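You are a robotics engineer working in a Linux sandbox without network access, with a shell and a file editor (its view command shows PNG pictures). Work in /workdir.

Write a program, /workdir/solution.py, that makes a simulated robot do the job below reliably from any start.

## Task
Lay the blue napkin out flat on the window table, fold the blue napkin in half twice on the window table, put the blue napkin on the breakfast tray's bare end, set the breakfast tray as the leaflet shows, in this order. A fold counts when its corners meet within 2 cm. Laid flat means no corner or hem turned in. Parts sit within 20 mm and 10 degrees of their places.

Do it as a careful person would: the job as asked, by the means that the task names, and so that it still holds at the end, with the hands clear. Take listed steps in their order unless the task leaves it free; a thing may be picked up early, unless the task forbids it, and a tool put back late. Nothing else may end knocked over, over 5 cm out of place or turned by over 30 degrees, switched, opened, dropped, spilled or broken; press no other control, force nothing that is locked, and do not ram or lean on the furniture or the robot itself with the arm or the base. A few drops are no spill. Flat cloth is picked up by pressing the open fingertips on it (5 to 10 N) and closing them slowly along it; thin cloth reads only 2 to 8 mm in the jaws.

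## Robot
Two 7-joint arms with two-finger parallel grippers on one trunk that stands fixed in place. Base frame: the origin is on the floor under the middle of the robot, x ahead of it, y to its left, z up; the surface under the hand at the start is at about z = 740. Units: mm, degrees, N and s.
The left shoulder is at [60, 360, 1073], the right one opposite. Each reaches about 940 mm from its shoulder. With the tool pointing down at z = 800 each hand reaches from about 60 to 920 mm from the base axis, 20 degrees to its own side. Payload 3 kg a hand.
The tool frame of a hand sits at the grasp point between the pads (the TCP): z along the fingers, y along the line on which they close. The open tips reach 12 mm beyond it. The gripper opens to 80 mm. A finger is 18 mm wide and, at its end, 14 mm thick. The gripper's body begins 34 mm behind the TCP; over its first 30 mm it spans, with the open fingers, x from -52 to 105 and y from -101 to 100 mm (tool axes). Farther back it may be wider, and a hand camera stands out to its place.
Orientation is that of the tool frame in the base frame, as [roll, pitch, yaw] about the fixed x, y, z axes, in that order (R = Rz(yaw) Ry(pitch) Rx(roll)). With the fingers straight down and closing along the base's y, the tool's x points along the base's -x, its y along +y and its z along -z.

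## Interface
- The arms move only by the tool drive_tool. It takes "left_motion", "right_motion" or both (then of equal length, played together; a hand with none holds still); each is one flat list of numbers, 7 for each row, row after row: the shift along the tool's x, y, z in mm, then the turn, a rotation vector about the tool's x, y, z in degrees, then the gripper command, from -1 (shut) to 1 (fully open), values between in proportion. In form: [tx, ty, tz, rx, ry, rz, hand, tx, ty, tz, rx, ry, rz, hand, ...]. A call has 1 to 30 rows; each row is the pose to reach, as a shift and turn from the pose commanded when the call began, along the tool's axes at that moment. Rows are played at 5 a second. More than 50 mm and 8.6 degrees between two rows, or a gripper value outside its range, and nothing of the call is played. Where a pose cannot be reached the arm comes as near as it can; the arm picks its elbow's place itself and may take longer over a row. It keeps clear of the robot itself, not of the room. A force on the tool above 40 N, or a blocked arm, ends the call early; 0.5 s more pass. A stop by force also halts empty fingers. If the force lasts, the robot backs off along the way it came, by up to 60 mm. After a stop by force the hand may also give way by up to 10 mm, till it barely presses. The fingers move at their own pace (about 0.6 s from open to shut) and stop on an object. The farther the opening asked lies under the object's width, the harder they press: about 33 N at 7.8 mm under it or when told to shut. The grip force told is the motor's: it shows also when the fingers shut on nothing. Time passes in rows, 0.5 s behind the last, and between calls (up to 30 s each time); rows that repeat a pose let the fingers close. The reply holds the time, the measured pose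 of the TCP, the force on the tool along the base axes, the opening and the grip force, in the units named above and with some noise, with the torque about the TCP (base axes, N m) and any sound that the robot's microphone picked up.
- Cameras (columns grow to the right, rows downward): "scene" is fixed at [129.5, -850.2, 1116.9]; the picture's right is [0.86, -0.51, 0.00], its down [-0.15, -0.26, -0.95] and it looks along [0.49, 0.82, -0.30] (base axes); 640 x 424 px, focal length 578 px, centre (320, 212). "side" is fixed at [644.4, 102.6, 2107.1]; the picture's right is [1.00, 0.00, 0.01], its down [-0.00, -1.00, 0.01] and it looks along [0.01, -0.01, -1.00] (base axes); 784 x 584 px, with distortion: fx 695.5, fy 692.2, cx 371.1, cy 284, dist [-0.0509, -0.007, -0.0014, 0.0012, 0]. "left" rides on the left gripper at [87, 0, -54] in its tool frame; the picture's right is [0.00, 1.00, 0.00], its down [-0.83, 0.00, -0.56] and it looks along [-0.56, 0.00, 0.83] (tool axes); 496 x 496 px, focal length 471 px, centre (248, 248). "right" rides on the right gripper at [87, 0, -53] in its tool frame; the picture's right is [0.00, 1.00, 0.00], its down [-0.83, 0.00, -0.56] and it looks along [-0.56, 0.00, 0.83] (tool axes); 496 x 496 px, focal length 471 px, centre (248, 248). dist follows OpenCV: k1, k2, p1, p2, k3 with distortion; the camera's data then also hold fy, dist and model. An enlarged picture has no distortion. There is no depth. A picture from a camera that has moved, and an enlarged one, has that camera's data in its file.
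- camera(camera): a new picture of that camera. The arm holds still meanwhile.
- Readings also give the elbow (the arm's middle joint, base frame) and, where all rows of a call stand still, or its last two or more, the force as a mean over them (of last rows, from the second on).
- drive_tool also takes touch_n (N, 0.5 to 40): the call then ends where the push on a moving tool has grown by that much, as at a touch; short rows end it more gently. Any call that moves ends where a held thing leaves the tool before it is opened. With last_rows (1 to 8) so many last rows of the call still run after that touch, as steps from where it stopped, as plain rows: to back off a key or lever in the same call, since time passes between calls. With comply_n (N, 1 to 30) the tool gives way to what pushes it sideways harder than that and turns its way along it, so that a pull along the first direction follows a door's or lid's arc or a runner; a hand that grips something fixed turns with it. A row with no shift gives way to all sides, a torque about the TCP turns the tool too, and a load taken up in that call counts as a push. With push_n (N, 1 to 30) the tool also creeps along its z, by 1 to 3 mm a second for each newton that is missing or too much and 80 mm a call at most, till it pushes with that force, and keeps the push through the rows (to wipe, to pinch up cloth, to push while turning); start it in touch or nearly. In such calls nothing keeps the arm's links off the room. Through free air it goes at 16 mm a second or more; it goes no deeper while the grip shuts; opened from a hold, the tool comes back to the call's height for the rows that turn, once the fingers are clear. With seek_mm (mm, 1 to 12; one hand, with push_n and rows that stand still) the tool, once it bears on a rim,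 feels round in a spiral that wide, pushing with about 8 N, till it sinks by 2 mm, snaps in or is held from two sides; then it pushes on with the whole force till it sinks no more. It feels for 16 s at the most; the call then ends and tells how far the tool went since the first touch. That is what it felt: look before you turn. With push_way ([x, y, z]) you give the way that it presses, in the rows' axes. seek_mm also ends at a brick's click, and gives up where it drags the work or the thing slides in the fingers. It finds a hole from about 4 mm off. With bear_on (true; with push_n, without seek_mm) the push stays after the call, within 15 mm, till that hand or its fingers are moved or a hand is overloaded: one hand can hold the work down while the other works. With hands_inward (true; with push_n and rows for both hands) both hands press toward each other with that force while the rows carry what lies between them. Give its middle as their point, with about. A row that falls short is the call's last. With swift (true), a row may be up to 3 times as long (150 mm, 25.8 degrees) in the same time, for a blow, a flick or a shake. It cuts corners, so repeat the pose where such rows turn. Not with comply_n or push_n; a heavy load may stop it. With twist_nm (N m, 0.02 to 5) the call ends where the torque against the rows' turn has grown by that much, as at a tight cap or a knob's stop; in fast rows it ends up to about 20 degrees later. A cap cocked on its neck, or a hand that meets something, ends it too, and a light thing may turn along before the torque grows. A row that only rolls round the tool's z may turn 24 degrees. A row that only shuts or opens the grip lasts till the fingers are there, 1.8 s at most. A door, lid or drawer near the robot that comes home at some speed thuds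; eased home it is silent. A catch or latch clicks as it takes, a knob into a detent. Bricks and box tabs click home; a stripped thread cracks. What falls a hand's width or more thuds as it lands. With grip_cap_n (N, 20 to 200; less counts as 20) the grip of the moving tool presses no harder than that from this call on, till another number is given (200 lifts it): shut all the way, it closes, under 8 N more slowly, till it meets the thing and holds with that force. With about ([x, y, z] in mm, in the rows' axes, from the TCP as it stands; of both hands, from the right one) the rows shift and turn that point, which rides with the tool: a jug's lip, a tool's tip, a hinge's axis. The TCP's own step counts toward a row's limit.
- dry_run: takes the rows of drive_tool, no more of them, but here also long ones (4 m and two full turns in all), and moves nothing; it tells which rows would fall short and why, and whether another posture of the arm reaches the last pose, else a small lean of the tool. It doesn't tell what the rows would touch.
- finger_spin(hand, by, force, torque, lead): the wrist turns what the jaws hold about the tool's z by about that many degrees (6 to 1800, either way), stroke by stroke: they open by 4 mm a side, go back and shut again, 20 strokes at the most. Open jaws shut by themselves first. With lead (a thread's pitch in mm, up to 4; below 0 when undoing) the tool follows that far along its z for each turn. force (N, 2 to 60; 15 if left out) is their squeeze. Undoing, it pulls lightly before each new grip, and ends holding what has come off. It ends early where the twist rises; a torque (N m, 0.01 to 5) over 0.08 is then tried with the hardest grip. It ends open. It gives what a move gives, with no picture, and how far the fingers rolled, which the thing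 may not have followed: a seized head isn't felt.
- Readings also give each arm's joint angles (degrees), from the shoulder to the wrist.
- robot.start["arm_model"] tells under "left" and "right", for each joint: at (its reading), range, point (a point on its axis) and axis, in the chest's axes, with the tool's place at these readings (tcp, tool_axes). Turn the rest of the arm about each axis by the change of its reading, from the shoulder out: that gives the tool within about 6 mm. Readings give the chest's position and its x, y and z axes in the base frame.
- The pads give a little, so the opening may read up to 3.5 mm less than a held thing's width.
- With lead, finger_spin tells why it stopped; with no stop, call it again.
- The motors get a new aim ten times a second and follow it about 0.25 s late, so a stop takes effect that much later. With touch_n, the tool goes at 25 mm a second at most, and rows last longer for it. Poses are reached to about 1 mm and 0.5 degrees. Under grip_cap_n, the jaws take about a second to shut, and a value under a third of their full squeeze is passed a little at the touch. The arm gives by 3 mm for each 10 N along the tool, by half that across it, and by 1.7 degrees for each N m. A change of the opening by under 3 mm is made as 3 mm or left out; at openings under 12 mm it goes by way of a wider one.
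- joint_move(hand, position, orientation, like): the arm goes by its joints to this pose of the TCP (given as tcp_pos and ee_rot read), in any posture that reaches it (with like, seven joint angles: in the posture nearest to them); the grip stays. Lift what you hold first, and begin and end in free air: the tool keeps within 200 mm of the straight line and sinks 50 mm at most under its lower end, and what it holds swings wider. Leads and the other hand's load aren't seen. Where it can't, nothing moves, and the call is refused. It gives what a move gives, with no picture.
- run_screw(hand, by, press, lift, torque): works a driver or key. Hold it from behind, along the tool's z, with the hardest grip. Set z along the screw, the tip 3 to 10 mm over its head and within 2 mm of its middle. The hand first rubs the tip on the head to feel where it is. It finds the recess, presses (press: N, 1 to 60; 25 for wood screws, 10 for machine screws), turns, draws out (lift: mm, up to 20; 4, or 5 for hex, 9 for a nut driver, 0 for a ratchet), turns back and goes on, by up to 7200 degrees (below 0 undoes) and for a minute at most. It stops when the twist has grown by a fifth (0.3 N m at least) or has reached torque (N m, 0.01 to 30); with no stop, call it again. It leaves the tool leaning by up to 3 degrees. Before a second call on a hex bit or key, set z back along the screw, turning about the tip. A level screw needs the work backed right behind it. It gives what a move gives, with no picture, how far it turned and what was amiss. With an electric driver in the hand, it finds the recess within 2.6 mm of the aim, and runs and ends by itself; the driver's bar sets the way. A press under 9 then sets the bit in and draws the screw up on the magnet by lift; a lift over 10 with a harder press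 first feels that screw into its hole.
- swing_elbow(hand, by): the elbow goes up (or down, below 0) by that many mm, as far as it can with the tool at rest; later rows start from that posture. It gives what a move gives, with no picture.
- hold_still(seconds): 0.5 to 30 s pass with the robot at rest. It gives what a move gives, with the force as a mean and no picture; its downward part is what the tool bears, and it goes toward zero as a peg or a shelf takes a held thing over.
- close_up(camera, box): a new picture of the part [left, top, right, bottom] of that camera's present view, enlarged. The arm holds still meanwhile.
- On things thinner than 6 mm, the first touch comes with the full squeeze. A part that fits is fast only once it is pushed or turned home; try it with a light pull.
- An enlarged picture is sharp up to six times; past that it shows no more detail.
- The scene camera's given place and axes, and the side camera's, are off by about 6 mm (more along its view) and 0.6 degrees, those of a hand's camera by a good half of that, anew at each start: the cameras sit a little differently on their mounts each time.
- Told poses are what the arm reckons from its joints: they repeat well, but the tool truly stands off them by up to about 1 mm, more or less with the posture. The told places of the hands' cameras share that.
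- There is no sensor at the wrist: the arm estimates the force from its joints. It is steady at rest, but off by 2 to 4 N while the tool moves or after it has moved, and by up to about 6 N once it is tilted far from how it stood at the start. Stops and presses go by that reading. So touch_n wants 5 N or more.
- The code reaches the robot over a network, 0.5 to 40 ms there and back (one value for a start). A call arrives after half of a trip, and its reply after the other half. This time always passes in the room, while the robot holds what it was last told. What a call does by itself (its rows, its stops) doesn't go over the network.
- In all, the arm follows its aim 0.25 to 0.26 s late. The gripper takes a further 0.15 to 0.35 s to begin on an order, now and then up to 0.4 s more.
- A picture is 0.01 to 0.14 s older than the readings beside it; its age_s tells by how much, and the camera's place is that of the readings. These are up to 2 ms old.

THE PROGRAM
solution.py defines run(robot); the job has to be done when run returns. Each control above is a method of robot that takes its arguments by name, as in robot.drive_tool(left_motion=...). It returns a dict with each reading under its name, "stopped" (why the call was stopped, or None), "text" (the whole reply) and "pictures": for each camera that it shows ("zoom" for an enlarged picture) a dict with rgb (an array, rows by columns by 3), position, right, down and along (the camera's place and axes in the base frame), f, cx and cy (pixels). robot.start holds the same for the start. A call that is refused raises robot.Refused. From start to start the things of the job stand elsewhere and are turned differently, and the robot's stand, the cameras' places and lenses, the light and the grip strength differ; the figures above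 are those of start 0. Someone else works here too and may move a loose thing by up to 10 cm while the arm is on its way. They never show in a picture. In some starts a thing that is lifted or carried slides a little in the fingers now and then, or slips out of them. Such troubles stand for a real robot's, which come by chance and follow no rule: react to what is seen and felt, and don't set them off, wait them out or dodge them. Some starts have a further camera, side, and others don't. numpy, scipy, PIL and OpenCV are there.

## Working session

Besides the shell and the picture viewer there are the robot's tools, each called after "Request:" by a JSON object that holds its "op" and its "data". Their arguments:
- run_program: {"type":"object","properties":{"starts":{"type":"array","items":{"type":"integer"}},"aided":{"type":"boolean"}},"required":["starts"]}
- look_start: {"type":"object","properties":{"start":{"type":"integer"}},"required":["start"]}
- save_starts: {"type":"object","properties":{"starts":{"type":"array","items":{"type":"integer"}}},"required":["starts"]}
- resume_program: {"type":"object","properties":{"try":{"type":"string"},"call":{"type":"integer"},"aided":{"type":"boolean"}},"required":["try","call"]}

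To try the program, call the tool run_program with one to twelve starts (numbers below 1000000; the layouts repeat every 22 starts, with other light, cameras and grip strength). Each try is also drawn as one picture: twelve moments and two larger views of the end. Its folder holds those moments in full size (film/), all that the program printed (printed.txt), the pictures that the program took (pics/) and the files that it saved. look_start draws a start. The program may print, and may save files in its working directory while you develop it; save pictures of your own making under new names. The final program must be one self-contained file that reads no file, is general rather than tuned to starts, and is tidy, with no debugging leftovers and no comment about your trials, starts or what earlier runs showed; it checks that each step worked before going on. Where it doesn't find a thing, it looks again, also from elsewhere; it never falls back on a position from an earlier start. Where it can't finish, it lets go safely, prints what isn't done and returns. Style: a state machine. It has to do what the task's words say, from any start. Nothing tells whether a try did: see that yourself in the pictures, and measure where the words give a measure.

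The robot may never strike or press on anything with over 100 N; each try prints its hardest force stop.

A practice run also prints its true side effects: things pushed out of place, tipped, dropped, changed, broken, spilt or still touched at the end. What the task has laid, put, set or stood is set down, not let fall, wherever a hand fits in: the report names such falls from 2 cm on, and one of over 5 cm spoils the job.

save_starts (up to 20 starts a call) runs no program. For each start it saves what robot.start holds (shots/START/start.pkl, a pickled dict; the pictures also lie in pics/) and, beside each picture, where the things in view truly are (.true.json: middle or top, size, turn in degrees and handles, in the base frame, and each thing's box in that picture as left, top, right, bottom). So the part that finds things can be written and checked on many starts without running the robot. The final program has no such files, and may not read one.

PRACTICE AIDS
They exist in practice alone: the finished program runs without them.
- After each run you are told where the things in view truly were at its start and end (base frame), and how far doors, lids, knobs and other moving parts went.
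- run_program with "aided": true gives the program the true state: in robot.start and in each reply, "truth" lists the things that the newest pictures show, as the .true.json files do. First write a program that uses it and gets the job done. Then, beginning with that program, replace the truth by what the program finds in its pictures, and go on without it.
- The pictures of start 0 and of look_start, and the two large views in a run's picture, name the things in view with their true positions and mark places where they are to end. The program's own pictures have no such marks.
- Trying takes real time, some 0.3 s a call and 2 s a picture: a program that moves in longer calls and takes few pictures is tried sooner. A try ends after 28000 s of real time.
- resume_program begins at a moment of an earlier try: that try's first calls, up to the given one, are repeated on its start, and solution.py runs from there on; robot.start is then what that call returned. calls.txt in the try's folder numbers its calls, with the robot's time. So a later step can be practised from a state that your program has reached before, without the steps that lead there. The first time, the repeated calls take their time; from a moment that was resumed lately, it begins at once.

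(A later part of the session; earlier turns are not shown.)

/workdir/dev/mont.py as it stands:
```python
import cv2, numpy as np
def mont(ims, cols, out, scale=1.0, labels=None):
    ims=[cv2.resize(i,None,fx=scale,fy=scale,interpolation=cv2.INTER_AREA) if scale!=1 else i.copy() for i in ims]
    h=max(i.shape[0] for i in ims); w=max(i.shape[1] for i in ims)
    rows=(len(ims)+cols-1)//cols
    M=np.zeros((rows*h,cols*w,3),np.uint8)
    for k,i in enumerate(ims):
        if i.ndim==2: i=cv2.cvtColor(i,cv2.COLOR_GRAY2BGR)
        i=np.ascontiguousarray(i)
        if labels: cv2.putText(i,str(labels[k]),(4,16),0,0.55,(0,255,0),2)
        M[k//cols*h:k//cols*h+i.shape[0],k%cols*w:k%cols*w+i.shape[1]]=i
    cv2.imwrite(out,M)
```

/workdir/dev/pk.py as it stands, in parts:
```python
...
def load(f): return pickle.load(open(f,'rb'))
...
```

Request:
{"op": "run_program", "data": {"starts": [0,1,2,3,4,5,6,7,8,9,10,11], "aided": true}}

```text
start 0: the program ran to its end; ended at 155 s after 74 calls; force stops 0; side effects: none; picture: runs/009_start0/film.png
truly, at the start (base frame, mm): blue napkin middle [757.0, 113.0, 761.0], its own corners [[747.0, 140.0, 741.0], [803.0, 209.0, 749.0], [728.0, 68.0, 749.0], [687.0, 24.0, 741.0]], 17% lying open; window table top [925.0, 100.0, 740.0], turned -90.0 degrees; breakfast tray's bare end top [673.0, 425.0, 747.0], turned -90.0 degrees; coffee bowl middle [762.0, -184.0, 782.0], turned -92.0 degrees; egg cup middle [777.0, -312.0, 773.0], turned -56.0 degrees; butter pot middle [586.0, -90.0, 760.0], turned 93.0 degrees; boiled egg middle [709.0, -278.0, 780.0], turned -92.0 degrees; butter pot lid middle [637.0, -249.0, 767.0], turned 59.0 degrees; crockery board middle [706.0, -217.0, 751.0], turned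 -92.0 degrees; breakfast tray middle [745.0, 425.0, 750.0], turned -90.0 degrees
truly, at the end (base frame, mm): blue napkin middle [660.0, 120.0, 747.0], its own corners [[560.0, 272.0, 741.0], [777.0, 138.0, 748.0], [844.0, -1.0, 748.0], [542.0, -28.0, 741.0]], 59% lying open; window table top [925.0, 100.0, 740.0], turned -90.0 degrees; breakfast tray's bare end top [673.0, 425.0, 747.0], turned -90.0 degrees; coffee bowl middle [762.0, -184.0, 782.0], turned -92.0 degrees; egg cup middle [777.0, -312.0, 773.0], turned -56.0 degrees; butter pot middle [586.0, -90.0, 760.0], turned 93.0 degrees; boiled egg middle [709.0, -278.0, 780.0], turned -92.0 degrees; butter pot lid middle [637.0, -249.0, 767.0], turned 59.0 degrees; crockery board middle [706.0, -217.0, 751.0], turned -92.0 degrees

start 1: the program ran to its end; ended at 165 s after 76 calls; force stops 0; side effects: none; picture: runs/009_start1/film.png
truly, at the start (base frame, mm): blue napkin middle [705.0, 59.0, 760.0], its own corners [[712.0, 94.0, 741.0], [781.0, 141.0, 746.0], [658.0, 7.0, 751.0], [604.0, 1.0, 752.0]], 21% lying open; window table top [925.0, 50.0, 740.0], turned -90.0 degrees; breakfast tray's bare end top [673.0, 375.0, 747.0], turned -90.0 degrees; coffee bowl middle [765.0, -225.0, 782.0], turned -90.0 degrees; egg cup middle [561.0, -219.0, 761.0], turned 165.0 degrees; butter pot middle [663.0, -400.0, 760.0], turned -74.0 degrees; boiled egg middle [715.0, -320.0, 780.0], turned -90.0 degrees; butter pot lid middle [632.0, -305.0, 767.0], turned -90.0 degrees; breakfast tray middle [745.0, 375.0, 750.0], turned -90.0 degrees; crockery board middle [710.0, -260.0, 751.0], turned -90.0 degrees
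truly, at the end (base frame, mm): blue napkin middle [580.0, 31.0, 749.0], its own corners [[682.0, -30.0, 741.0], [665.0, -135.0, 742.0], [631.0, 59.0, 741.0], [570.0, 213.0, 746.0]], 30% lying open; window table top [925.0, 50.0, 740.0], turned -90.0 degrees; breakfast tray's bare end top [673.0, 375.0, 747.0], turned -90.0 degrees; coffee bowl middle [765.0, -225.0, 782.0], turned -90.0 degrees; egg cup middle [561.0, -219.0, 761.0], turned 165.0 degrees; butter pot middle [663.0, -400.0, 760.0], turned -74.0 degrees; boiled egg middle [715.0, -320.0, 780.0], turned -90.0 degrees; butter pot lid middle [632.0, -305.0, 767.0], turned -90.0 degrees; crockery board middle [710.0, -260.0, 751.0], turned -90.0 degrees

start 2: the program ran to its end; ended at 160 s after 76 calls; force stops 0; side effects: none; picture: runs/009_start2/film.png
truly, at the start (base frame, mm): blue napkin middle [734.0, -50.0, 761.0], its own corners [[727.0, -28.0, 741.0], [821.0, 9.0, 746.0], [679.0, -101.0, 744.0], [627.0, -83.0, 742.0]], 20% lying open; window table top [925.0, -50.0, 740.0], turned -90.0 degrees; breakfast tray's bare end top [673.0, 275.0, 747.0], turned -90.0 degrees; coffee bowl middle [765.0, -325.0, 782.0], turned -90.0 degrees; egg cup middle [823.0, -480.0, 767.0], turned -172.0 degrees; butter pot middle [653.0, -498.0, 760.0], turned 151.0 degrees; boiled egg middle [715.0, -420.0, 780.0], turned -90.0 degrees; butter pot lid middle [632.0, -405.0, 767.0], turned -90.0 degrees; breakfast tray middle [745.0, 275.0, 750.0], turned -90.0 degrees; crockery board middle [710.0, -360.0, 751.0], turned -90.0 degrees
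truly, at the end (base frame, mm): blue napkin middle [725.0, -26.0, 742.0], its own corners [[579.0, 149.0, 741.0], [820.0, 117.0, 742.0], [815.0, -192.0, 745.0], [565.0, -178.0, 757.0]], 82% lying open; window table top [925.0, -50.0, 740.0], turned -90.0 degrees; breakfast tray's bare end top [673.0, 275.0, 747.0], turned -90.0 degrees; coffee bowl middle [765.0, -325.0, 782.0], turned -90.0 degrees; egg cup middle [823.0, -480.0, 767.0], turned -172.0 degrees; butter pot middle [653.0, -498.0, 760.0], turned 151.0 degrees; boiled egg middle [715.0, -420.0, 780.0], turned -90.0 degrees; butter pot lid middle [632.0, -405.0, 767.0], turned -90.0 degrees; crockery board middle [710.0, -360.0, 751.0], turned -90.0 degrees

start 3: the program ran to its end; ended at 164 s after 78 calls; force stops 0; side effects: none; picture: runs/009_start3/film.png
truly, at the start (base frame, mm): blue napkin middle [755.0, 51.0, 759.0], its own corners [[747.0, 77.0, 741.0], [790.0, 158.0, 750.0], [720.0, -1.0, 754.0], [667.0, -19.0, 744.0]], 21% lying open; window table top [925.0, 50.0, 740.0], turned -90.0 degrees; breakfast tray's bare end top [673.0, 375.0, 747.0], turned -90.0 degrees; coffee bowl middle [765.0, -225.0, 782.0], turned -90.0 degrees; egg cup middle [709.0, -388.0, 761.0], turned -170.0 degrees; butter pot middle [791.0, -401.0, 760.0], turned 121.0 degrees; boiled egg middle [715.0, -320.0, 780.0], turned -90.0 degrees; butter pot lid middle [624.0, -277.0, 767.0], turned 116.0 degrees; breakfast tray middle [745.0, 375.0, 750.0], turned -90.0 degrees
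truly, at the end (base frame, mm): blue napkin middle [681.0, 221.0, 762.0], its own corners [[725.0, 176.0, 756.0], [740.0, 241.0, 741.0], [665.0, 243.0, 753.0], [698.0, 246.0, 758.0]], 15% lying open; window table top [925.0, 50.0, 740.0], turned -90.0 degrees; breakfast tray's bare end top [673.0, 375.0, 747.0], turned -90.0 degrees; coffee bowl middle [765.0, -225.0, 782.0], turned -90.0 degrees; egg cup middle [709.0, -388.0, 761.0], turned -170.0 degrees; butter pot middle [791.0, -401.0, 760.0], turned 121.0 degrees; boiled egg middle [715.0, -320.0, 780.0], turned -90.0 degrees; butter pot lid middle [624.0, -277.0, 767.0], turned 116.0 degrees; crockery board middle [710.0, -260.0, 751.0], turned -90.0 degrees; breakfast tray middle [745.0, 375.0, 750.0], turned -90.0 degrees

start 4: the program ran to its end; ended at 146 s after 66 calls; force stops 5, the hardest at 40 N; side effects: none; picture: runs/009_start4/film.png
truly, at the start (base frame, mm): blue napkin middle [776.0, 142.0, 758.0], its own corners [[773.0, 172.0, 741.0], [819.0, 248.0, 751.0], [734.0, 66.0, 741.0], [690.0, 76.0, 746.0]], 20% lying open; window table top [925.0, 150.0, 740.0], turned -90.0 degrees; breakfast tray's bare end top [673.0, 475.0, 747.0], turned -90.0 degrees; coffee bowl middle [778.0, -135.0, 782.0], turned -87.0 degrees; egg cup middle [732.0, -297.0, 761.0], turned 7.0 degrees; butter pot middle [588.0, -52.0, 760.0], turned -170.0 degrees; boiled egg middle [734.0, -233.0, 780.0], turned -87.0 degrees; butter pot lid middle [677.0, -149.0, 767.0], turned 56.0 degrees; crockery board middle [725.0, -173.0, 751.0], turned -87.0 degrees; breakfast tray middle [745.0, 475.0, 750.0], turned -90.0 degrees
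truly, at the end (base frame, mm): blue napkin middle [692.0, 180.0, 742.0], its own corners [[844.0, 349.0, 754.0], [590.0, 333.0, 760.0], [545.0, 41.0, 749.0], [861.0, 21.0, 741.0]], 88% lying open; window table top [925.0, 150.0, 740.0], turned -90.0 degrees; breakfast tray's bare end top [673.0, 475.0, 747.0], turned -90.0 degrees; coffee bowl middle [778.0, -135.0, 782.0], turned -87.0 degrees; egg cup middle [732.0, -297.0, 761.0], turned 7.0 degrees; butter pot middle [588.0, -52.0, 760.0], turned -170.0 degrees; boiled egg middle [734.0, -233.0, 780.0], turned -87.0 degrees; butter pot lid middle [677.0, -149.0, 767.0], turned 56.0 degrees; crockery board middle [725.0, -173.0, 751.0], turned -87.0 degrees

start 5: the program ran to its end; ended at 159 s after 76 calls; force stops 0; side effects: none; picture: runs/009_start5/film.png
truly, at the start (base frame, mm): blue napkin middle [730.0, 114.0, 760.0], its own corners [[746.0, 153.0, 741.0], [786.0, 193.0, 747.0], [680.0, 57.0, 741.0], [630.0, 59.0, 747.0]], 20% lying open; window table top [925.0, 100.0, 740.0], turned -90.0 degrees; breakfast tray's bare end top [673.0, 425.0, 747.0], turned -90.0 degrees; coffee bowl middle [765.0, -175.0, 782.0], turned -90.0 degrees; egg cup middle [559.0, -136.0, 761.0], turned 29.0 degrees; butter pot middle [707.0, -360.0, 760.0], turned 13.0 degrees; boiled egg middle [715.0, -270.0, 780.0], turned -90.0 degrees; butter pot lid middle [656.0, -180.0, 767.0], turned 155.0 degrees; breakfast tray middle [745.0, 425.0, 750.0], turned -90.0 degrees; crockery board middle [710.0, -210.0, 751.0], turned -90.0 degrees
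truly, at the end (base frame, mm): blue napkin middle [616.0, 69.0, 746.0], its own corners [[567.0, 241.0, 741.0], [704.0, 29.0, 771.0], [660.0, -95.0, 761.0], [764.0, 67.0, 741.0]], 44% lying open; window table top [925.0, 100.0, 740.0], turned -90.0 degrees; breakfast tray's bare end top [673.0, 425.0, 747.0], turned -90.0 degrees; coffee bowl middle [765.0, -175.0, 782.0], turned -90.0 degrees; egg cup middle [559.0, -136.0, 761.0], turned 29.0 degrees; butter pot middle [707.0, -360.0, 760.0], turned 13.0 degrees; boiled egg middle [715.0, -270.0, 780.0], turned -90.0 degrees; butter pot lid middle [656.0, -180.0, 767.0], turned 155.0 degrees; crockery board middle [710.0, -210.0, 751.0], turned -90.0 degrees

start 6: the program ran to its end; ended at 100 s after 54 calls; force stops 1, the hardest at 40 N; side effects: none; picture: runs/009_start6/film.png
truly, at the start (base frame, mm): blue napkin middle [672.0, 42.0, 758.0], its own corners [[674.0, 65.0, 741.0], [730.0, 140.0, 745.0], [646.0, 11.0, 753.0], [594.0, -47.0, 749.0]], 20% lying open; window table top [925.0, 50.0, 740.0], turned -90.0 degrees; breakfast tray's bare end top [673.0, 375.0, 747.0], turned -90.0 degrees; coffee bowl middle [774.0, -235.0, 782.0], turned -92.0 degrees; egg cup middle [710.0, -396.0, 761.0], turned -57.0 degrees; butter pot middle [799.0, -405.0, 760.0], turned -72.0 degrees; boiled egg middle [721.0, -328.0, 780.0], turned -92.0 degrees; butter pot lid middle [650.0, -239.0, 767.0], turned 141.0 degrees; crockery board middle [718.0, -268.0, 751.0], turned -92.0 degrees; breakfast tray middle [745.0, 375.0, 750.0], turned -90.0 degrees
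truly, at the end (base frame, mm): blue napkin middle [748.0, 106.0, 746.0], its own corners [[808.0, -82.0, 741.0], [836.0, 231.0, 741.0], [659.0, 221.0, 759.0], [548.0, 22.0, 741.0]], 61% lying open; window table top [925.0, 50.0, 740.0], turned -90.0 degrees; breakfast tray's bare end top [684.0, 348.0, 747.0], turned -87.0 degrees; coffee bowl middle [774.0, -235.0, 782.0], turned -92.0 degrees; egg cup middle [710.0, -396.0, 761.0], turned -57.0 degrees; butter pot middle [799.0, -405.0, 760.0], turned -72.0 degrees; boiled egg middle [721.0, -328.0, 780.0], turned -92.0 degrees; butter pot lid middle [650.0, -239.0, 767.0], turned 141.0 degrees; crockery board middle [718.0, -268.0, 751.0], turned -92.0 degrees; breakfast tray middle [756.0, 352.0, 750.0], turned -87.0 degrees

start 7: the program ran to its end; ended at 158 s after 74 calls; force stops 0; side effects: none; picture: runs/009_start7/film.png
truly, at the start (base frame, mm): blue napkin middle [719.0, 51.0, 758.0], its own corners [[718.0, 83.0, 741.0], [783.0, 136.0, 746.0], [671.0, -26.0, 741.0], [620.0, -3.0, 748.0]], 21% lying open; window table top [925.0, 50.0, 740.0], turned -90.0 degrees; breakfast tray's bare end top [673.0, 375.0, 747.0], turned -90.0 degrees; coffee bowl middle [772.0, -230.0, 782.0], turned -83.0 degrees; egg cup middle [847.0, -376.0, 761.0], turned -125.0 degrees; butter pot middle [565.0, -222.0, 766.0], turned 66.0 degrees; boiled egg middle [772.0, -331.0, 779.0], turned -5.0 degrees; butter pot lid middle [631.0, -315.0, 767.0], turned -88.0 degrees; breakfast tray middle [745.0, 375.0, 750.0], turned -90.0 degrees; crockery board middle [707.0, -267.0, 751.0], turned -88.0 degrees
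truly, at the end (base frame, mm): blue napkin middle [753.0, 62.0, 746.0], its own corners [[829.0, -77.0, 756.0], [577.0, -31.0, 757.0], [648.0, 106.0, 741.0], [808.0, 200.0, 750.0]], 54% lying open; window table top [925.0, 50.0, 740.0], turned -90.0 degrees; breakfast tray's bare end top [673.0, 375.0, 747.0], turned -90.0 degrees; coffee bowl middle [772.0, -230.0, 782.0], turned -83.0 degrees; egg cup middle [847.0, -376.0, 761.0], turned -125.0 degrees; butter pot middle [565.0, -222.0, 766.0], turned 66.0 degrees; boiled egg middle [772.0, -331.0, 779.0], turned -5.0 degrees; butter pot lid middle [631.0, -315.0, 767.0], turned -88.0 degrees; crockery board middle [707.0, -267.0, 751.0], turned -88.0 degrees

start 8: the program ran to its end; ended at 304 s after 148 calls; force stops 0; side effects: none; picture: runs/009_start8/film.png
truly, at the start (base frame, mm): blue napkin middle [716.0, 63.0, 760.0], its own corners [[721.0, 94.0, 741.0], [766.0, 163.0, 752.0], [681.0, -27.0, 741.0], [641.0, -21.0, 741.0]], 20% lying open; window table top [925.0, 50.0, 740.0], turned -90.0 degrees; breakfast tray's bare end top [673.0, 375.0, 747.0], turned -90.0 degrees; coffee bowl middle [765.0, -225.0, 782.0], turned -90.0 degrees; egg cup middle [844.0, -319.0, 768.0], turned -14.0 degrees; butter pot middle [609.0, -215.0, 772.0], turned 31.0 degrees; boiled egg middle [715.0, -320.0, 780.0], turned -90.0 degrees; butter pot lid middle [632.0, -305.0, 767.0], turned -90.0 degrees; crockery board middle [710.0, -260.0, 751.0], turned -90.0 degrees; breakfast tray middle [745.0, 375.0, 750.0], turned -90.0 degrees
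truly, at the end (base frame, mm): blue napkin middle [604.0, 75.0, 729.0], its own corners [[528.0, -67.0, 646.0], [520.0, 231.0, 672.0], [776.0, 221.0, 741.0], [726.0, -111.0, 741.0]], 72% lying open; window table top [925.0, 50.0, 740.0], turned -90.0 degrees; breakfast tray's bare end top [673.0, 375.0, 747.0], turned -90.0 degrees; coffee bowl middle [765.0, -225.0, 782.0], turned -90.0 degrees; egg cup middle [844.0, -319.0, 768.0], turned -14.0 degrees; butter pot middle [609.0, -215.0, 772.0], turned 31.0 degrees; boiled egg middle [715.0, -320.0, 780.0], turned -90.0 degrees; butter pot lid middle [632.0, -305.0, 767.0], turned -90.0 degrees; crockery board middle [710.0, -260.0, 751.0], turned -90.0 degrees; breakfast tray middle [745.0, 375.0, 750.0], turned -90.0 degrees

start 9: the program ran to its end; ended at 105 s after 55 calls; force stops 5, the hardest at 54 N; side effects: none; picture: runs/009_start9/film.png
truly, at the start (base frame, mm): blue napkin middle [684.0, 140.0, 760.0], its own corners [[674.0, 174.0, 741.0], [752.0, 217.0, 742.0], [643.0, 74.0, 741.0], [596.0, 64.0, 750.0]], 20% lying open; window table top [925.0, 150.0, 740.0], turned -90.0 degrees; breakfast tray's bare end top [673.0, 475.0, 747.0], turned -90.0 degrees; coffee bowl middle [765.0, -125.0, 782.0], turned -90.0 degrees; egg cup middle [768.0, -319.0, 761.0], turned -17.0 degrees; butter pot middle [624.0, -300.0, 760.0], turned 30.0 degrees; boiled egg middle [715.0, -220.0, 780.0], turned -90.0 degrees; butter pot lid middle [615.0, -132.0, 767.0], turned 123.0 degrees; crockery board middle [710.0, -160.0, 751.0], turned -90.0 degrees; breakfast tray middle [745.0, 475.0, 750.0], turned -90.0 degrees
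truly, at the end (base frame, mm): blue napkin middle [619.0, 183.0, 747.0], its own corners [[796.0, 146.0, 741.0], [567.0, 63.0, 741.0], [651.0, 292.0, 741.0], [560.0, 313.0, 741.0]], 48% lying open; window table top [925.0, 150.0, 740.0], turned -90.0 degrees; breakfast tray's bare end top [660.0, 454.0, 747.0], turned -89.0 degrees; coffee bowl middle [765.0, -125.0, 782.0], turned -90.0 degrees; egg cup middle [768.0, -319.0, 761.0], turned -17.0 degrees; butter pot middle [624.0, -300.0, 760.0], turned 30.0 degrees; boiled egg middle [715.0, -220.0, 780.0], turned -90.0 degrees; butter pot lid middle [615.0, -132.0, 767.0], turned 123.0 degrees; crockery board middle [710.0, -160.0, 751.0], turned -90.0 degrees; breakfast tray middle [732.0, 456.0, 750.0], turned -89.0 degrees

start 10: the program ran to its end; ended at 164 s after 79 calls; force stops 3, the hardest at 40 N; side effects: none; picture: runs/009_start10/film.png
truly, at the start (base frame, mm): blue napkin middle [746.0, 95.0, 759.0], its own corners [[741.0, 127.0, 741.0], [785.0, 195.0, 752.0], [724.0, 35.0, 741.0], [676.0, 9.0, 741.0]], 20% lying open; window table top [925.0, 100.0, 740.0], turned -90.0 degrees; breakfast tray's bare end top [673.0, 425.0, 747.0], turned -90.0 degrees; coffee bowl middle [765.0, -175.0, 782.0], turned -90.0 degrees; egg cup middle [766.0, -341.0, 761.0], turned 29.0 degrees; butter pot middle [552.0, -203.0, 760.0], turned 63.0 degrees; boiled egg middle [715.0, -270.0, 780.0], turned -90.0 degrees; butter pot lid middle [632.0, -255.0, 767.0], turned -90.0 degrees; breakfast tray middle [745.0, 425.0, 750.0], turned -90.0 degrees
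truly, at the end (base frame, mm): blue napkin middle [683.0, 242.0, 764.0], its own corners [[696.0, 288.0, 741.0], [729.0, 290.0, 741.0], [664.0, 276.0, 801.0], [697.0, 262.0, 758.0]], 17% lying open; window table top [925.0, 100.0, 740.0], turned -90.0 degrees; breakfast tray's bare end top [673.0, 425.0, 747.0], turned -90.0 degrees; coffee bowl middle [765.0, -175.0, 782.0], turned -90.0 degrees; egg cup middle [766.0, -341.0, 761.0], turned 29.0 degrees; butter pot middle [552.0, -203.0, 760.0], turned 63.0 degrees; boiled egg middle [715.0, -270.0, 780.0], turned -90.0 degrees; butter pot lid middle [632.0, -255.0, 767.0], turned -90.0 degrees; crockery board middle [710.0, -210.0, 751.0], turned -90.0 degrees; breakfast tray middle [745.0, 425.0, 750.0], turned -90.0 degrees

start 11: the program ran to its end; ended at 179 s after 80 calls; force stops 0; side effects: none; picture: runs/009_start11/film.png
truly, at the start (base frame, mm): blue napkin middle [676.0, 100.0, 760.0], its own corners [[670.0, 132.0, 741.0], [707.0, 206.0, 748.0], [666.0, 22.0, 741.0], [593.0, 22.0, 743.0]], 21% lying open; window table top [925.0, 100.0, 740.0], turned -90.0 degrees; breakfast tray's bare end top [673.0, 425.0, 747.0], turned -90.0 degrees; coffee bowl middle [765.0, -175.0, 782.0], turned -90.0 degrees; egg cup middle [685.0, -358.0, 761.0], turned -110.0 degrees; butter pot middle [545.0, -193.0, 760.0], turned -151.0 degrees; boiled egg middle [715.0, -270.0, 780.0], turned -90.0 degrees; butter pot lid middle [642.0, -263.0, 767.0], turned -139.0 degrees; crockery board middle [710.0, -210.0, 751.0], turned -90.0 degrees
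truly, at the end (base frame, mm): blue napkin middle [730.0, 122.0, 742.0], its own corners [[797.0, 265.0, 741.0], [568.0, 267.0, 741.0], [579.0, -53.0, 741.0], [840.0, -37.0, 742.0]], 83% lying open; window table top [925.0, 100.0, 740.0], turned -90.0 degrees; breakfast tray's bare end top [673.0, 425.0, 747.0], turned -90.0 degrees; coffee bowl middle [765.0, -175.0, 782.0], turned -90.0 degrees; egg cup middle [685.0, -358.0, 761.0], turned -110.0 degrees; butter pot middle [545.0, -193.0, 760.0], turned -151.0 degrees; boiled egg middle [715.0, -270.0, 780.0], turned -90.0 degrees; butter pot lid middle [642.0, -263.0, 767.0], turned -139.0 degrees; crockery board middle [710.0, -210.0, 751.0], turned -90.0 degrees
```

```bash
cd /workdir; for s in 0 1 2 3 4 5 6 7 8 9 10 11; do echo "== $s"; grep -h -E "^tip|^X |FAILED|LOST|^away|^D280|RESULT|dists|STOP|TEST" runs/009_start$s/log.txt | sed -E 's/L\[.*\| ([0-9]+ -?[0-9]+ [0-9]+,)/\1/; s/stopped in row [0-9]+//; s/the force on the tool passed its limit at//; s/\(the readings are from after the stop\)//; s/; the commanded.*//; s/np.float64//g; s/([0-9]+)\.[0-9]{3,}/\1/g' | cut -c1-110; done
```

```text
== 0
tip 565 131 angle 106 span 381 anchor off 19 tip off 3
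X 634 197 104 off 6
PINCH FAILED 44
PINCH FAILED 60
LOST X pinch
tip 569 144 angle 116 span 369 anchor off 16 tip off 8
X 643 174 106 off 11
away 0 yaws {'left': (-135.0), 'right': (135.0)}
D280 fy -34.6 32.8 w 2.2 1.8
#73 155s RESULT: 560 272 741, 777 138 748, 844 -1 748, 542 -28 741 open 0.59
dists 154 255 288 301 303 394
== 1
tip 577 12 angle 106 span 359 anchor off 24 tip off 23
X 736 -83 104 off 21
away 0 yaws {'left': (45.0), 'right': (135.0)}
D280 fy -0.8 0.3 w 2.7 2.3
#41 77s RESULT: 789 55 752, 551 216 741, 751 35 745, 560 -88 741 open 0.36
dists 44 227 270 270 288 304
tip 657 15 angle 96 span 345 anchor off 14 tip off 8
X 701 50 86 off 51
away 0 yaws {'left': (45.0), 'right': (135.0)}
D280 fy -2.3 3.3 w 3.4 4.2
#75 165s RESULT: 682 -30 741, 665 -135 742, 631 59 741, 570 213 746 open 0.3
dists 103 106 166 197 268 361
== 2
tip 522 13 angle 113 span 387 anchor off 20 tip off 5
X 613 6 89 off 6
away 1 yaws {'left': (-135.0), 'right': (135.0)}
D280 fy -7.3 6.2 w 2.4 1.8
#41 87s RESULT: 697 -54 741, 585 -102 741, 834 -165 764, 840 104 761 open 0.51
dists 122 178 214 258 269 328
tip 560 -33 angle 101 span 394 anchor off 19 tip off 5
X 587 -35 108 off 5
away 1 yaws {'left': (-135.0), 'right': (135.0)}
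D280 fy -6.9 5.0 w 2.1 2.1
#75 160s RESULT: 579 149 741, 820 117 742, 815 -192 745, 565 -178 757 open 0.82
dists 243 251 309 328 390 415
== 3
tip 615 19 angle 110 span 347 anchor off 28 tip off 7
PINCH FAILED 44
X 655 -80 146 off 56
away 1 yaws {'left': (-45), 'right': (135.0)}
D280 fy -0.7 -0.2 w 1.7 0.9
#45 89s RESULT: 642 8 743, 840 218 762, 534 148 743, 497 218 616 open 0.46
dists 150 177 285 289 314 373
tip 605 -28 angle 67 span 390 anchor off 25 tip off 11
X 637 112 106 off 5
away 1 yaws {'left': (-135.0), 'right': (135.0)}
  STOP  (right hand): the held thing left the tool
D280 fy 1.3 1.5 w 1.9 0.4
LOST slipped
== 4
tip 673 171 angle 86 span 331 anchor off 36 tip off 10
  STOP  (right hand):  40 N 
PINCH FAILED 44
  STOP  (right hand):  40 N 
  STOP  (right hand):  40 N 
  STOP  (right hand):  40 N 
  STOP  (right hand):  40 N 
PINCH FAILED 60
LOST hem pinch
tip 566 185 angle 86 span 377 anchor off 31 tip off 9
X 587 193 89 off 3
away 0 yaws {'left': (-135.0), 'right': (135.0)}
D280 fy -12.8 12.0 w 2.8 2.9
#65 146s RESULT: 844 349 754, 590 333 760, 545 41 749, 861 21 741 open 0.88
dists 255 296 317 329 414 429
== 5
tip 564 113 angle 67 span 319 anchor off 23 tip off 10
X 720 82 156 off 98
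away 0 yaws {'left': (-135.0), 'right': (135.0)}
D280 fy -10.6 8.4 w 2.6 2.0
#41 78s RESULT: 800 98 748, 567 -78 741, 631 209 741, 549 267 741 open 0.51
dists 100 202 292 294 303 345
tip 615 41 angle 100 span 371 anchor off 21 tip off 6
X 709 43 146 off 37
away 0 yaws {'left': (45.0), 'right': (135.0)}
D280 fy 0.0 0.0 w 1.7 2.3
#75 159s RESULT: 567 241 741, 704 29 771, 660 -95 761, 764 67 741 open 0.44
dists 77 132 194 254 263 349
== 6
tip 530 151 angle 95 span 362 anchor off 42 tip off 41
X 579 137 102 off 2
away 1 yaws {'left': (-45.0), 'right': (135.0)}
D280 fy -15.8 15.5 w 2.3 1.6
#41 80s RESULT: 808 -82 741, 835 232 741, 662 249 742, 548 22 741 open 0.62
dists 174 254 280 315 356 362
  STOP  (left hand):  40 N 
PINCH FAILED 44
PINCH FAILED 60
LOST anchor pinch
== 7
tip 561 4 angle 97 span 368 anchor off 26 tip off 23
X 723 41 99 off 7
away 1 yaws {'left': (-45.0), 'right': (135.0)}
  STOP  (left hand): the held thing left the tool
D280 fy 1.3 -0.2 w 0.0 2.0
LOST slipped
tip 744 107 angle 141 span 284 anchor off 30 tip off 37
X 610 131 91 off 4
away 1 yaws {'left': (-135.0), 'right': (135.0)}
D280 fy -2.3 4.1 w 1.8 2.4
#73 158s RESULT: 829 -77 756, 577 -31 757, 648 106 741, 808 200 750 open 0.54
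dists 155 186 256 258 278 327
== 8
tip 527 153 angle 70 span 362 anchor off 35 tip off 31
X 569 196 106 off 31
away 0 yaws {'left': (44), 'right': (135.0)}
D280 fy -5.6 5.4 w 2.7 2.0
#41 86s RESULT: 538 -91 741, 535 158 762, 858 193 741, 831 -135 743 open 0.89
dists 250 296 326 329 417 428
tip 530 72 angle 104 span 407 anchor off 35 tip off 6
X 589 79 105 off 7
away 0 yaws {'left': (44), 'right': (135.0)}
D280 fy -1.8 1.1 w 9.5 2.0
#75 158s RESULT: 547 -96 741, 525 219 741, 834 249 741, 865 -85 741 open 0.95
dists 310 316 318 335 449 456
TEST left d 60 20 4 w 2.4 corner rel -5 -17 -32 moved 1 6
TEST left y 60 -5 4 w 3.1 corner rel -17 1 -11 moved -9 -2
TEST left d 32 2 3 w 3.1 corner rel -3 -5 -21 moved -8 -2
TEST left x 24 5 2 w 0.0 corner rel -21 -5 -60 moved -5 8
TEST left d 32 7 3 w 3.1 corner rel -2 -9 -42 moved 6 -19
TEST right x 32 7 3 w 2.0 corner rel -22 -37 -58 moved 2 -14
TEST right x 44 4 4 w 2.4 corner rel -25 -29 -70 moved -2 5
TEST right y 44 7 4 w 2.0 corner rel -41 -27 -81 moved 2 -6
TEST right d 44 7 1 w 0.0 corner rel -11 -20 -136 moved 5 -2
TEST right x 44 10 1 w 2.0 corner rel -23 -39 -99 moved 4 -13
== 9
tip 598 164 angle 59 span 307 anchor off 19 tip off 5
  STOP  (right hand):  44 N 
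  STOP  (right hand):  54 N 
X 550 221 90 off 16
away 0 yaws {'left': (-135.0), 'right': (135.0)}
D280 fy -2.7 -0.4 w 2.9 2.0
#41 85s RESULT: 796 146 741, 568 63 741, 653 293 741, 565 318 741 open 0.49
dists 91 205 243 245 255 288
  STOP  (left hand):  40 N 
PINCH FAILED 44
  STOP  (left hand):  40 N 
  STOP  (left hand):  40 N 
PINCH FAILED 60
LOST anchor pinch
== 10
tip 533 203 angle 99 span 359 anchor off 39 tip off 8
PINCH FAILED 44
X 665 233 104 off 5
PINCH FAILED 44
  STOP  (right hand):  40 N 
  STOP  (right hand):  40 N 
PINCH FAILED 60
LOST X pinch
tip 752 247 angle 98 span 212 anchor off 73 tip off 10
  STOP  (left hand):  40 N 
tip 768 216 angle 99 span 230 anchor off 37 tip off 11
PINCH FAILED 44
PINCH FAILED 60
LOST hem pinch
== 11
tip 587 48 angle 102 span 370 anchor off 27 tip off 4
X 721 -13 115 off 82
away 1 yaws {'left': (-45), 'right': (135.0)}
D280 fy 0.1 -0.2 w 2.2 2.2
#41 86s RESULT: 585 127 741, 843 290 741, 675 61 741, 862 -55 748 open 0.36
dists 112 220 284 305 332 346
tip 673 25 angle 88 span 383 anchor off 31 tip off 6
X 700 109 111 off 4
PINCH FAILED 44
away 1 yaws {'left': (-135.0), 'right': (135.0)}
D280 fy -17.8 18.4 w 3.2 1.6
#79 179s RESULT: 797 265 741, 568 267 741, 579 -53 741, 840 -37 742 open 0.83
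dists 229 261 305 320 386 408
```

```bash
cd /workdir && cat > dev/at.py <<'EOF'
# usage: at.py RUN cols scale regex offset kind : for each log line matching regex '#n ...' show picture number n+offset (first at/after)
import sys,glob,re,cv2,os,pickle
sys.path.insert(0,'/workdir/dev')
from mont import mont
run,cols,sc,rx,kind=sys.argv[1],int(sys.argv[2]),float(sys.argv[3]),sys.argv[4],sys.argv[5]
only=[int(a) for a in sys.argv[6:]]
ims=[];lab=[]
for d in sorted(glob.glob(f'/workdir/runs/{run}_start*'),key=lambda d:int(d.split('start')[1])):
    S=int(d.split('start')[1])
    if only and S not in only: continue
    for l in open(d+'/log.txt'):
        m=re.match(r'#(\d+) ',l)
        if m and re.search(rx,l):
            n=int(m.group(1))
            fs=sorted(glob.glob(d+('/o*.png' if kind=='o' else f'/p*_{kind}.pkl')))
            fs=[f for f in fs if int(re.search(r'(\d{3})',os.path.basename(f)).group(1))>=n]
            if fs:
                f=fs[0]; im=cv2.imread(f) if kind=='o' else pickle.load(open(f,'rb'))['pic']['rgb'][...,::-1]
                H=int(470*sc); ims.append(cv2.resize(im,(int(im.shape[1]*H/im.shape[0]),H),interpolation=cv2.INTER_AREA)); lab.append(f'{S}:{os.path.basename(f)[:4]}')
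mont(ims,cols,'/workdir/view/a.png',1,lab); print(len(ims))
EOF
python3 dev/at.py 009 6 0.55 RESULT o
```

```text
16
```

View /workdir/view/a.png

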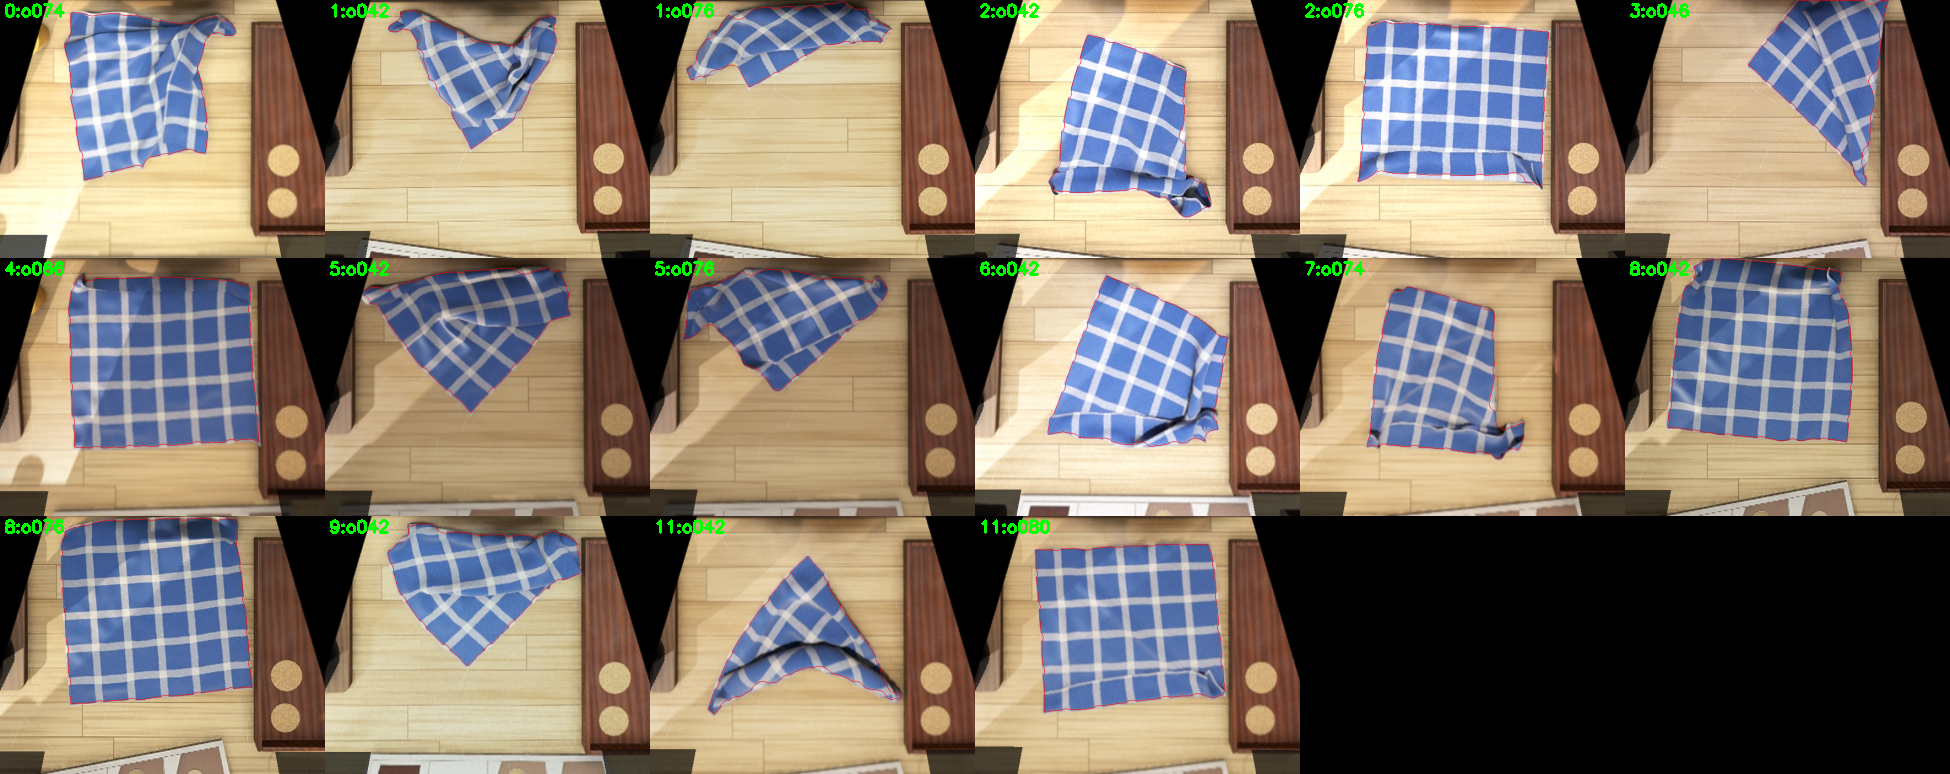

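```bash
cd /workdir && python3 dev/at.py 009 5 0.8 adjacent zoom 0 2 4 6 7 8 11
```

```text
11
```

View /workdir/view/a.png

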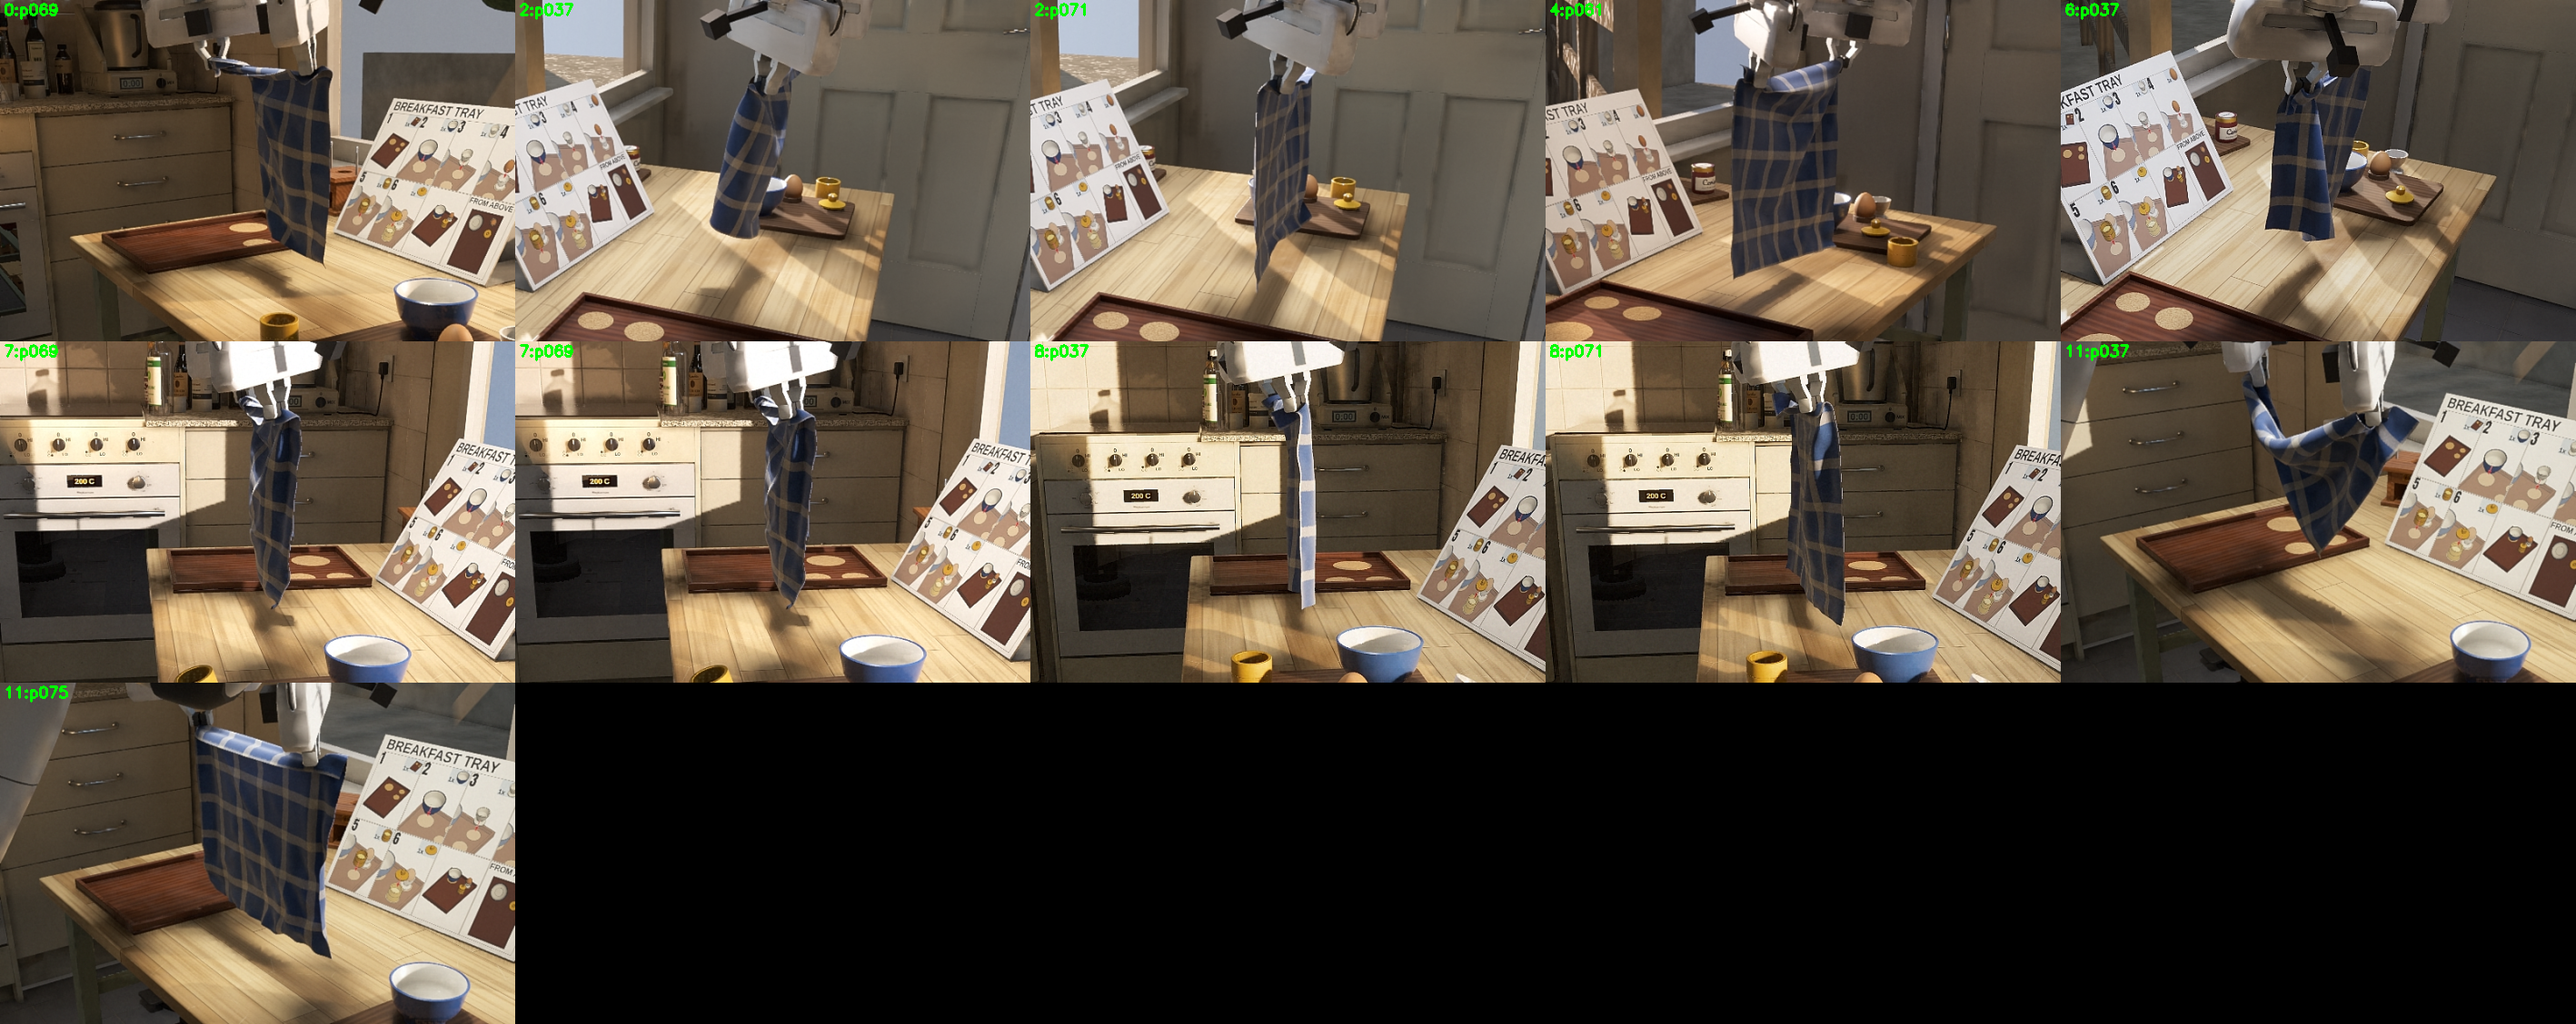

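```bash
cd /workdir && for s in 4 9 10 6; do echo "== $s"; grep -h -B2 -A2 -m2 "STOP" runs/009_start$s/log.txt | grep -v NOTE | sed -E 's/the force on the tool passed its limit at//; s/\(the readings are from after the stop\)//; s/; the commanded.*//' | cut -c1-160; done; grep -h NOTE runs/009_start*/log.txt | sed -E 's/[0-9.]+/N/g' | cut -c1-200 | sort | uniq -c | sort -rn | head; grep -h -A3 "TEST left d 60" runs/009_start8/log.txt | cut -c1-160; grep -E "two|laid3" runs/009_start[15]/log.txt | cut -c15-180
```

```text
== 4
#16 27s laid: L[801 438 890|-170] w2.4 fz0 R[450 -231 1080|57] w79.9 fz-0 | 617 331 741, 667 161 744, 793 431 758, 809 451 856 open 0.25
tip 673 171 angle 86 span 331 anchor off 36 tip off 10
  STOP stopped in row 2 (right hand):  40 N 
#21 36s pinched: L[801 439 890|-170] w2.4 fz1 R[668 258 769|115] w24.5 fz-0 | 620 331 741, 674 163 741, 795 436 757, 809 452 856 open 0.24
PINCH FAILED 44
  STOP stopped in row 7 (right hand):  40 N 
  STOP stopped in row 3 (right hand):  40 N 
  STOP stopped in row 3 (right hand):  40 N 
== 9
#21 38s pinched: L[651 428 888|-150] w2.9 fz0 R[672 222 759|4] w3.5 fz6 | 690 306 741, 604 162 743, 670 468 793, 657 428 869 open 0.25
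#23 42s two: L[569 319 1042|-170] w3.5 fz1 R[565 32 1044|0] w2.3 fz-1 | 593 97 848, 544 6 936, 559 319 938, 579 324 1025 open 0.21
  STOP stopped in row 3 (right hand):  44 N 
#24 43s laid3: L[567 319 1027|-170] w2.9 fz0 R[563 31 1030|0] w2.0 fz-1 | 588 96 830, 536 5 922, 564 307 915, 571 322 1003 open 0.21
  STOP stopped in row 7 (right hand):  54 N 
#27 50s rel: L[780 358 854|-170] w2.9 fz0 R[550 114 936|14] w80.0 fz-0 | 621 318 741, 565 214 741, 775 332 741, 785 349 832 open 0.22
X 550 221 90 off 16
== 10
#35 66s pinched: L[780 308 855|-30] w3.0 fz-0 R[690 226 760|78] w0.0 fz-0 | 672 230 740, 786 320 819, 728 135 741, 697 7 742 open 0.28
PINCH FAILED 44
  STOP stopped in row 4 (right hand):  40 N 
#39 73s pinched: L[780 308 855|-30] w3.0 fz-2 R[709 230 759|78] w0.0 fz5 | 694 246 741, 786 321 820, 729 139 741, 698 9 742 open 0.27
  STOP stopped in row 4 (right hand):  40 N 
PINCH FAILED 60
LOST X pinch
== 6
dists 174 254 280 315 356 362
spikes [(94, '665 248'), (101, '555 28'), (104, '828 229')]
  STOP stopped in row 9 (left hand):  40 N 
#47 88s pinched: L[682 225 772|31] w0.0 fz7 R[450 -330 1080|57] w79.8 fz-0 | 808 -82 741, 835 232 741, 659 234 755, 548 22 741 open 0.62
PINCH FAILED 44
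      7   NOTE ['right hand out of reach, approached as far as the arm can: row N (row N: the arm is stretched; short by N mm and N degrees)']
      2   NOTE ["right hand out of reach, approached as far as the arm can: row N (row N: the arm can't take that pose from this posture; short by N mm and N degrees)"]
TEST left d 60 20 4 w 2.4 corner rel -5 -17 -32 moved 1 6
#87 189s pinched: L[541 190 754|-2] w4.4 fz7 R[450 -330 1051|55] w79.9 fz-1 | 512 -55 716, 524 191 742, 821 249 741, 824 -73 741 open 0.89
TEST left y 60 -5 4 w 3.1 corner rel -17 1 -11 moved -9 -2
#94 199s pinched: L[533 202 754|47] w4.1 fz7 R[450 -330 1051|55] w79.9 fz0 | 515 -47 708, 526 211 740, 819 249 741, 815 -69 741 open 0.86
1/log.txt:#23 41s two: L[570 229 1040|-30] w3.0 fz-0 R[569 -81 1041|0] w8.4 fz2 | 630 23 855, 568 241 1019, 616 -4 990, 537 -83 952 open 0.25
1/log.txt:#24 44s laid3: L[770 231 861|-30] w3.0 fz2 R[770 -82 860|0] w8.4 fz3 | 790 21 741, 774 243 841, 826 -3 816, 750 -82 766 open 0.26
1/log.txt:#57 119s two: L[569 230 1040|-30] w3.8 fz1 R[569 -79 1041|1] w3.0 fz1 | 539 15 914, 511 -65 973, 533 98 957, 574 226 1026 open 0.16
1/log.txt:#58 122s laid3: L[769 230 861|-30] w4.2 fz1 R[770 -84 861|-0] w3.4 fz2 | 747 16 741, 725 -62 786, 736 92 769, 777 227 850 open 0.17
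5/log.txt:#23 38s two: L[570 276 1041|-170] w3.0 fz-1 R[570 -28 1042|1] w3.0 fz0 | 602 -2 953, 506 -46 996, 545 238 922, 571 284 1019 open 0.22
5/log.txt:#24 40s laid3: L[770 276 860|-171] w3.0 fz1 R[769 -31 861|0] w3.3 fz2 | 819 -3 784, 712 -46 803, 755 237 741, 777 284 839 open 0.22
5/log.txt:#57 120s two: L[569 281 1040|-30] w1.7 fz-0 R[570 -32 1040|0] w3.3 fz1 | 571 287 1016, 619 15 955, 577 -64 942, 574 34 891 open 0.19
5/log.txt:#58 123s laid3: L[770 283 861|-30] w1.7 fz-0 R[770 -32 861|-0] w3.3 fz1 | 779 289 838, 822 17 782, 789 -66 762, 746 32 741 open 0.18
```

```bash
cd /workdir && python3 dev/at.py 009 7 0.5 ' rel:' o
```

```text
20
```

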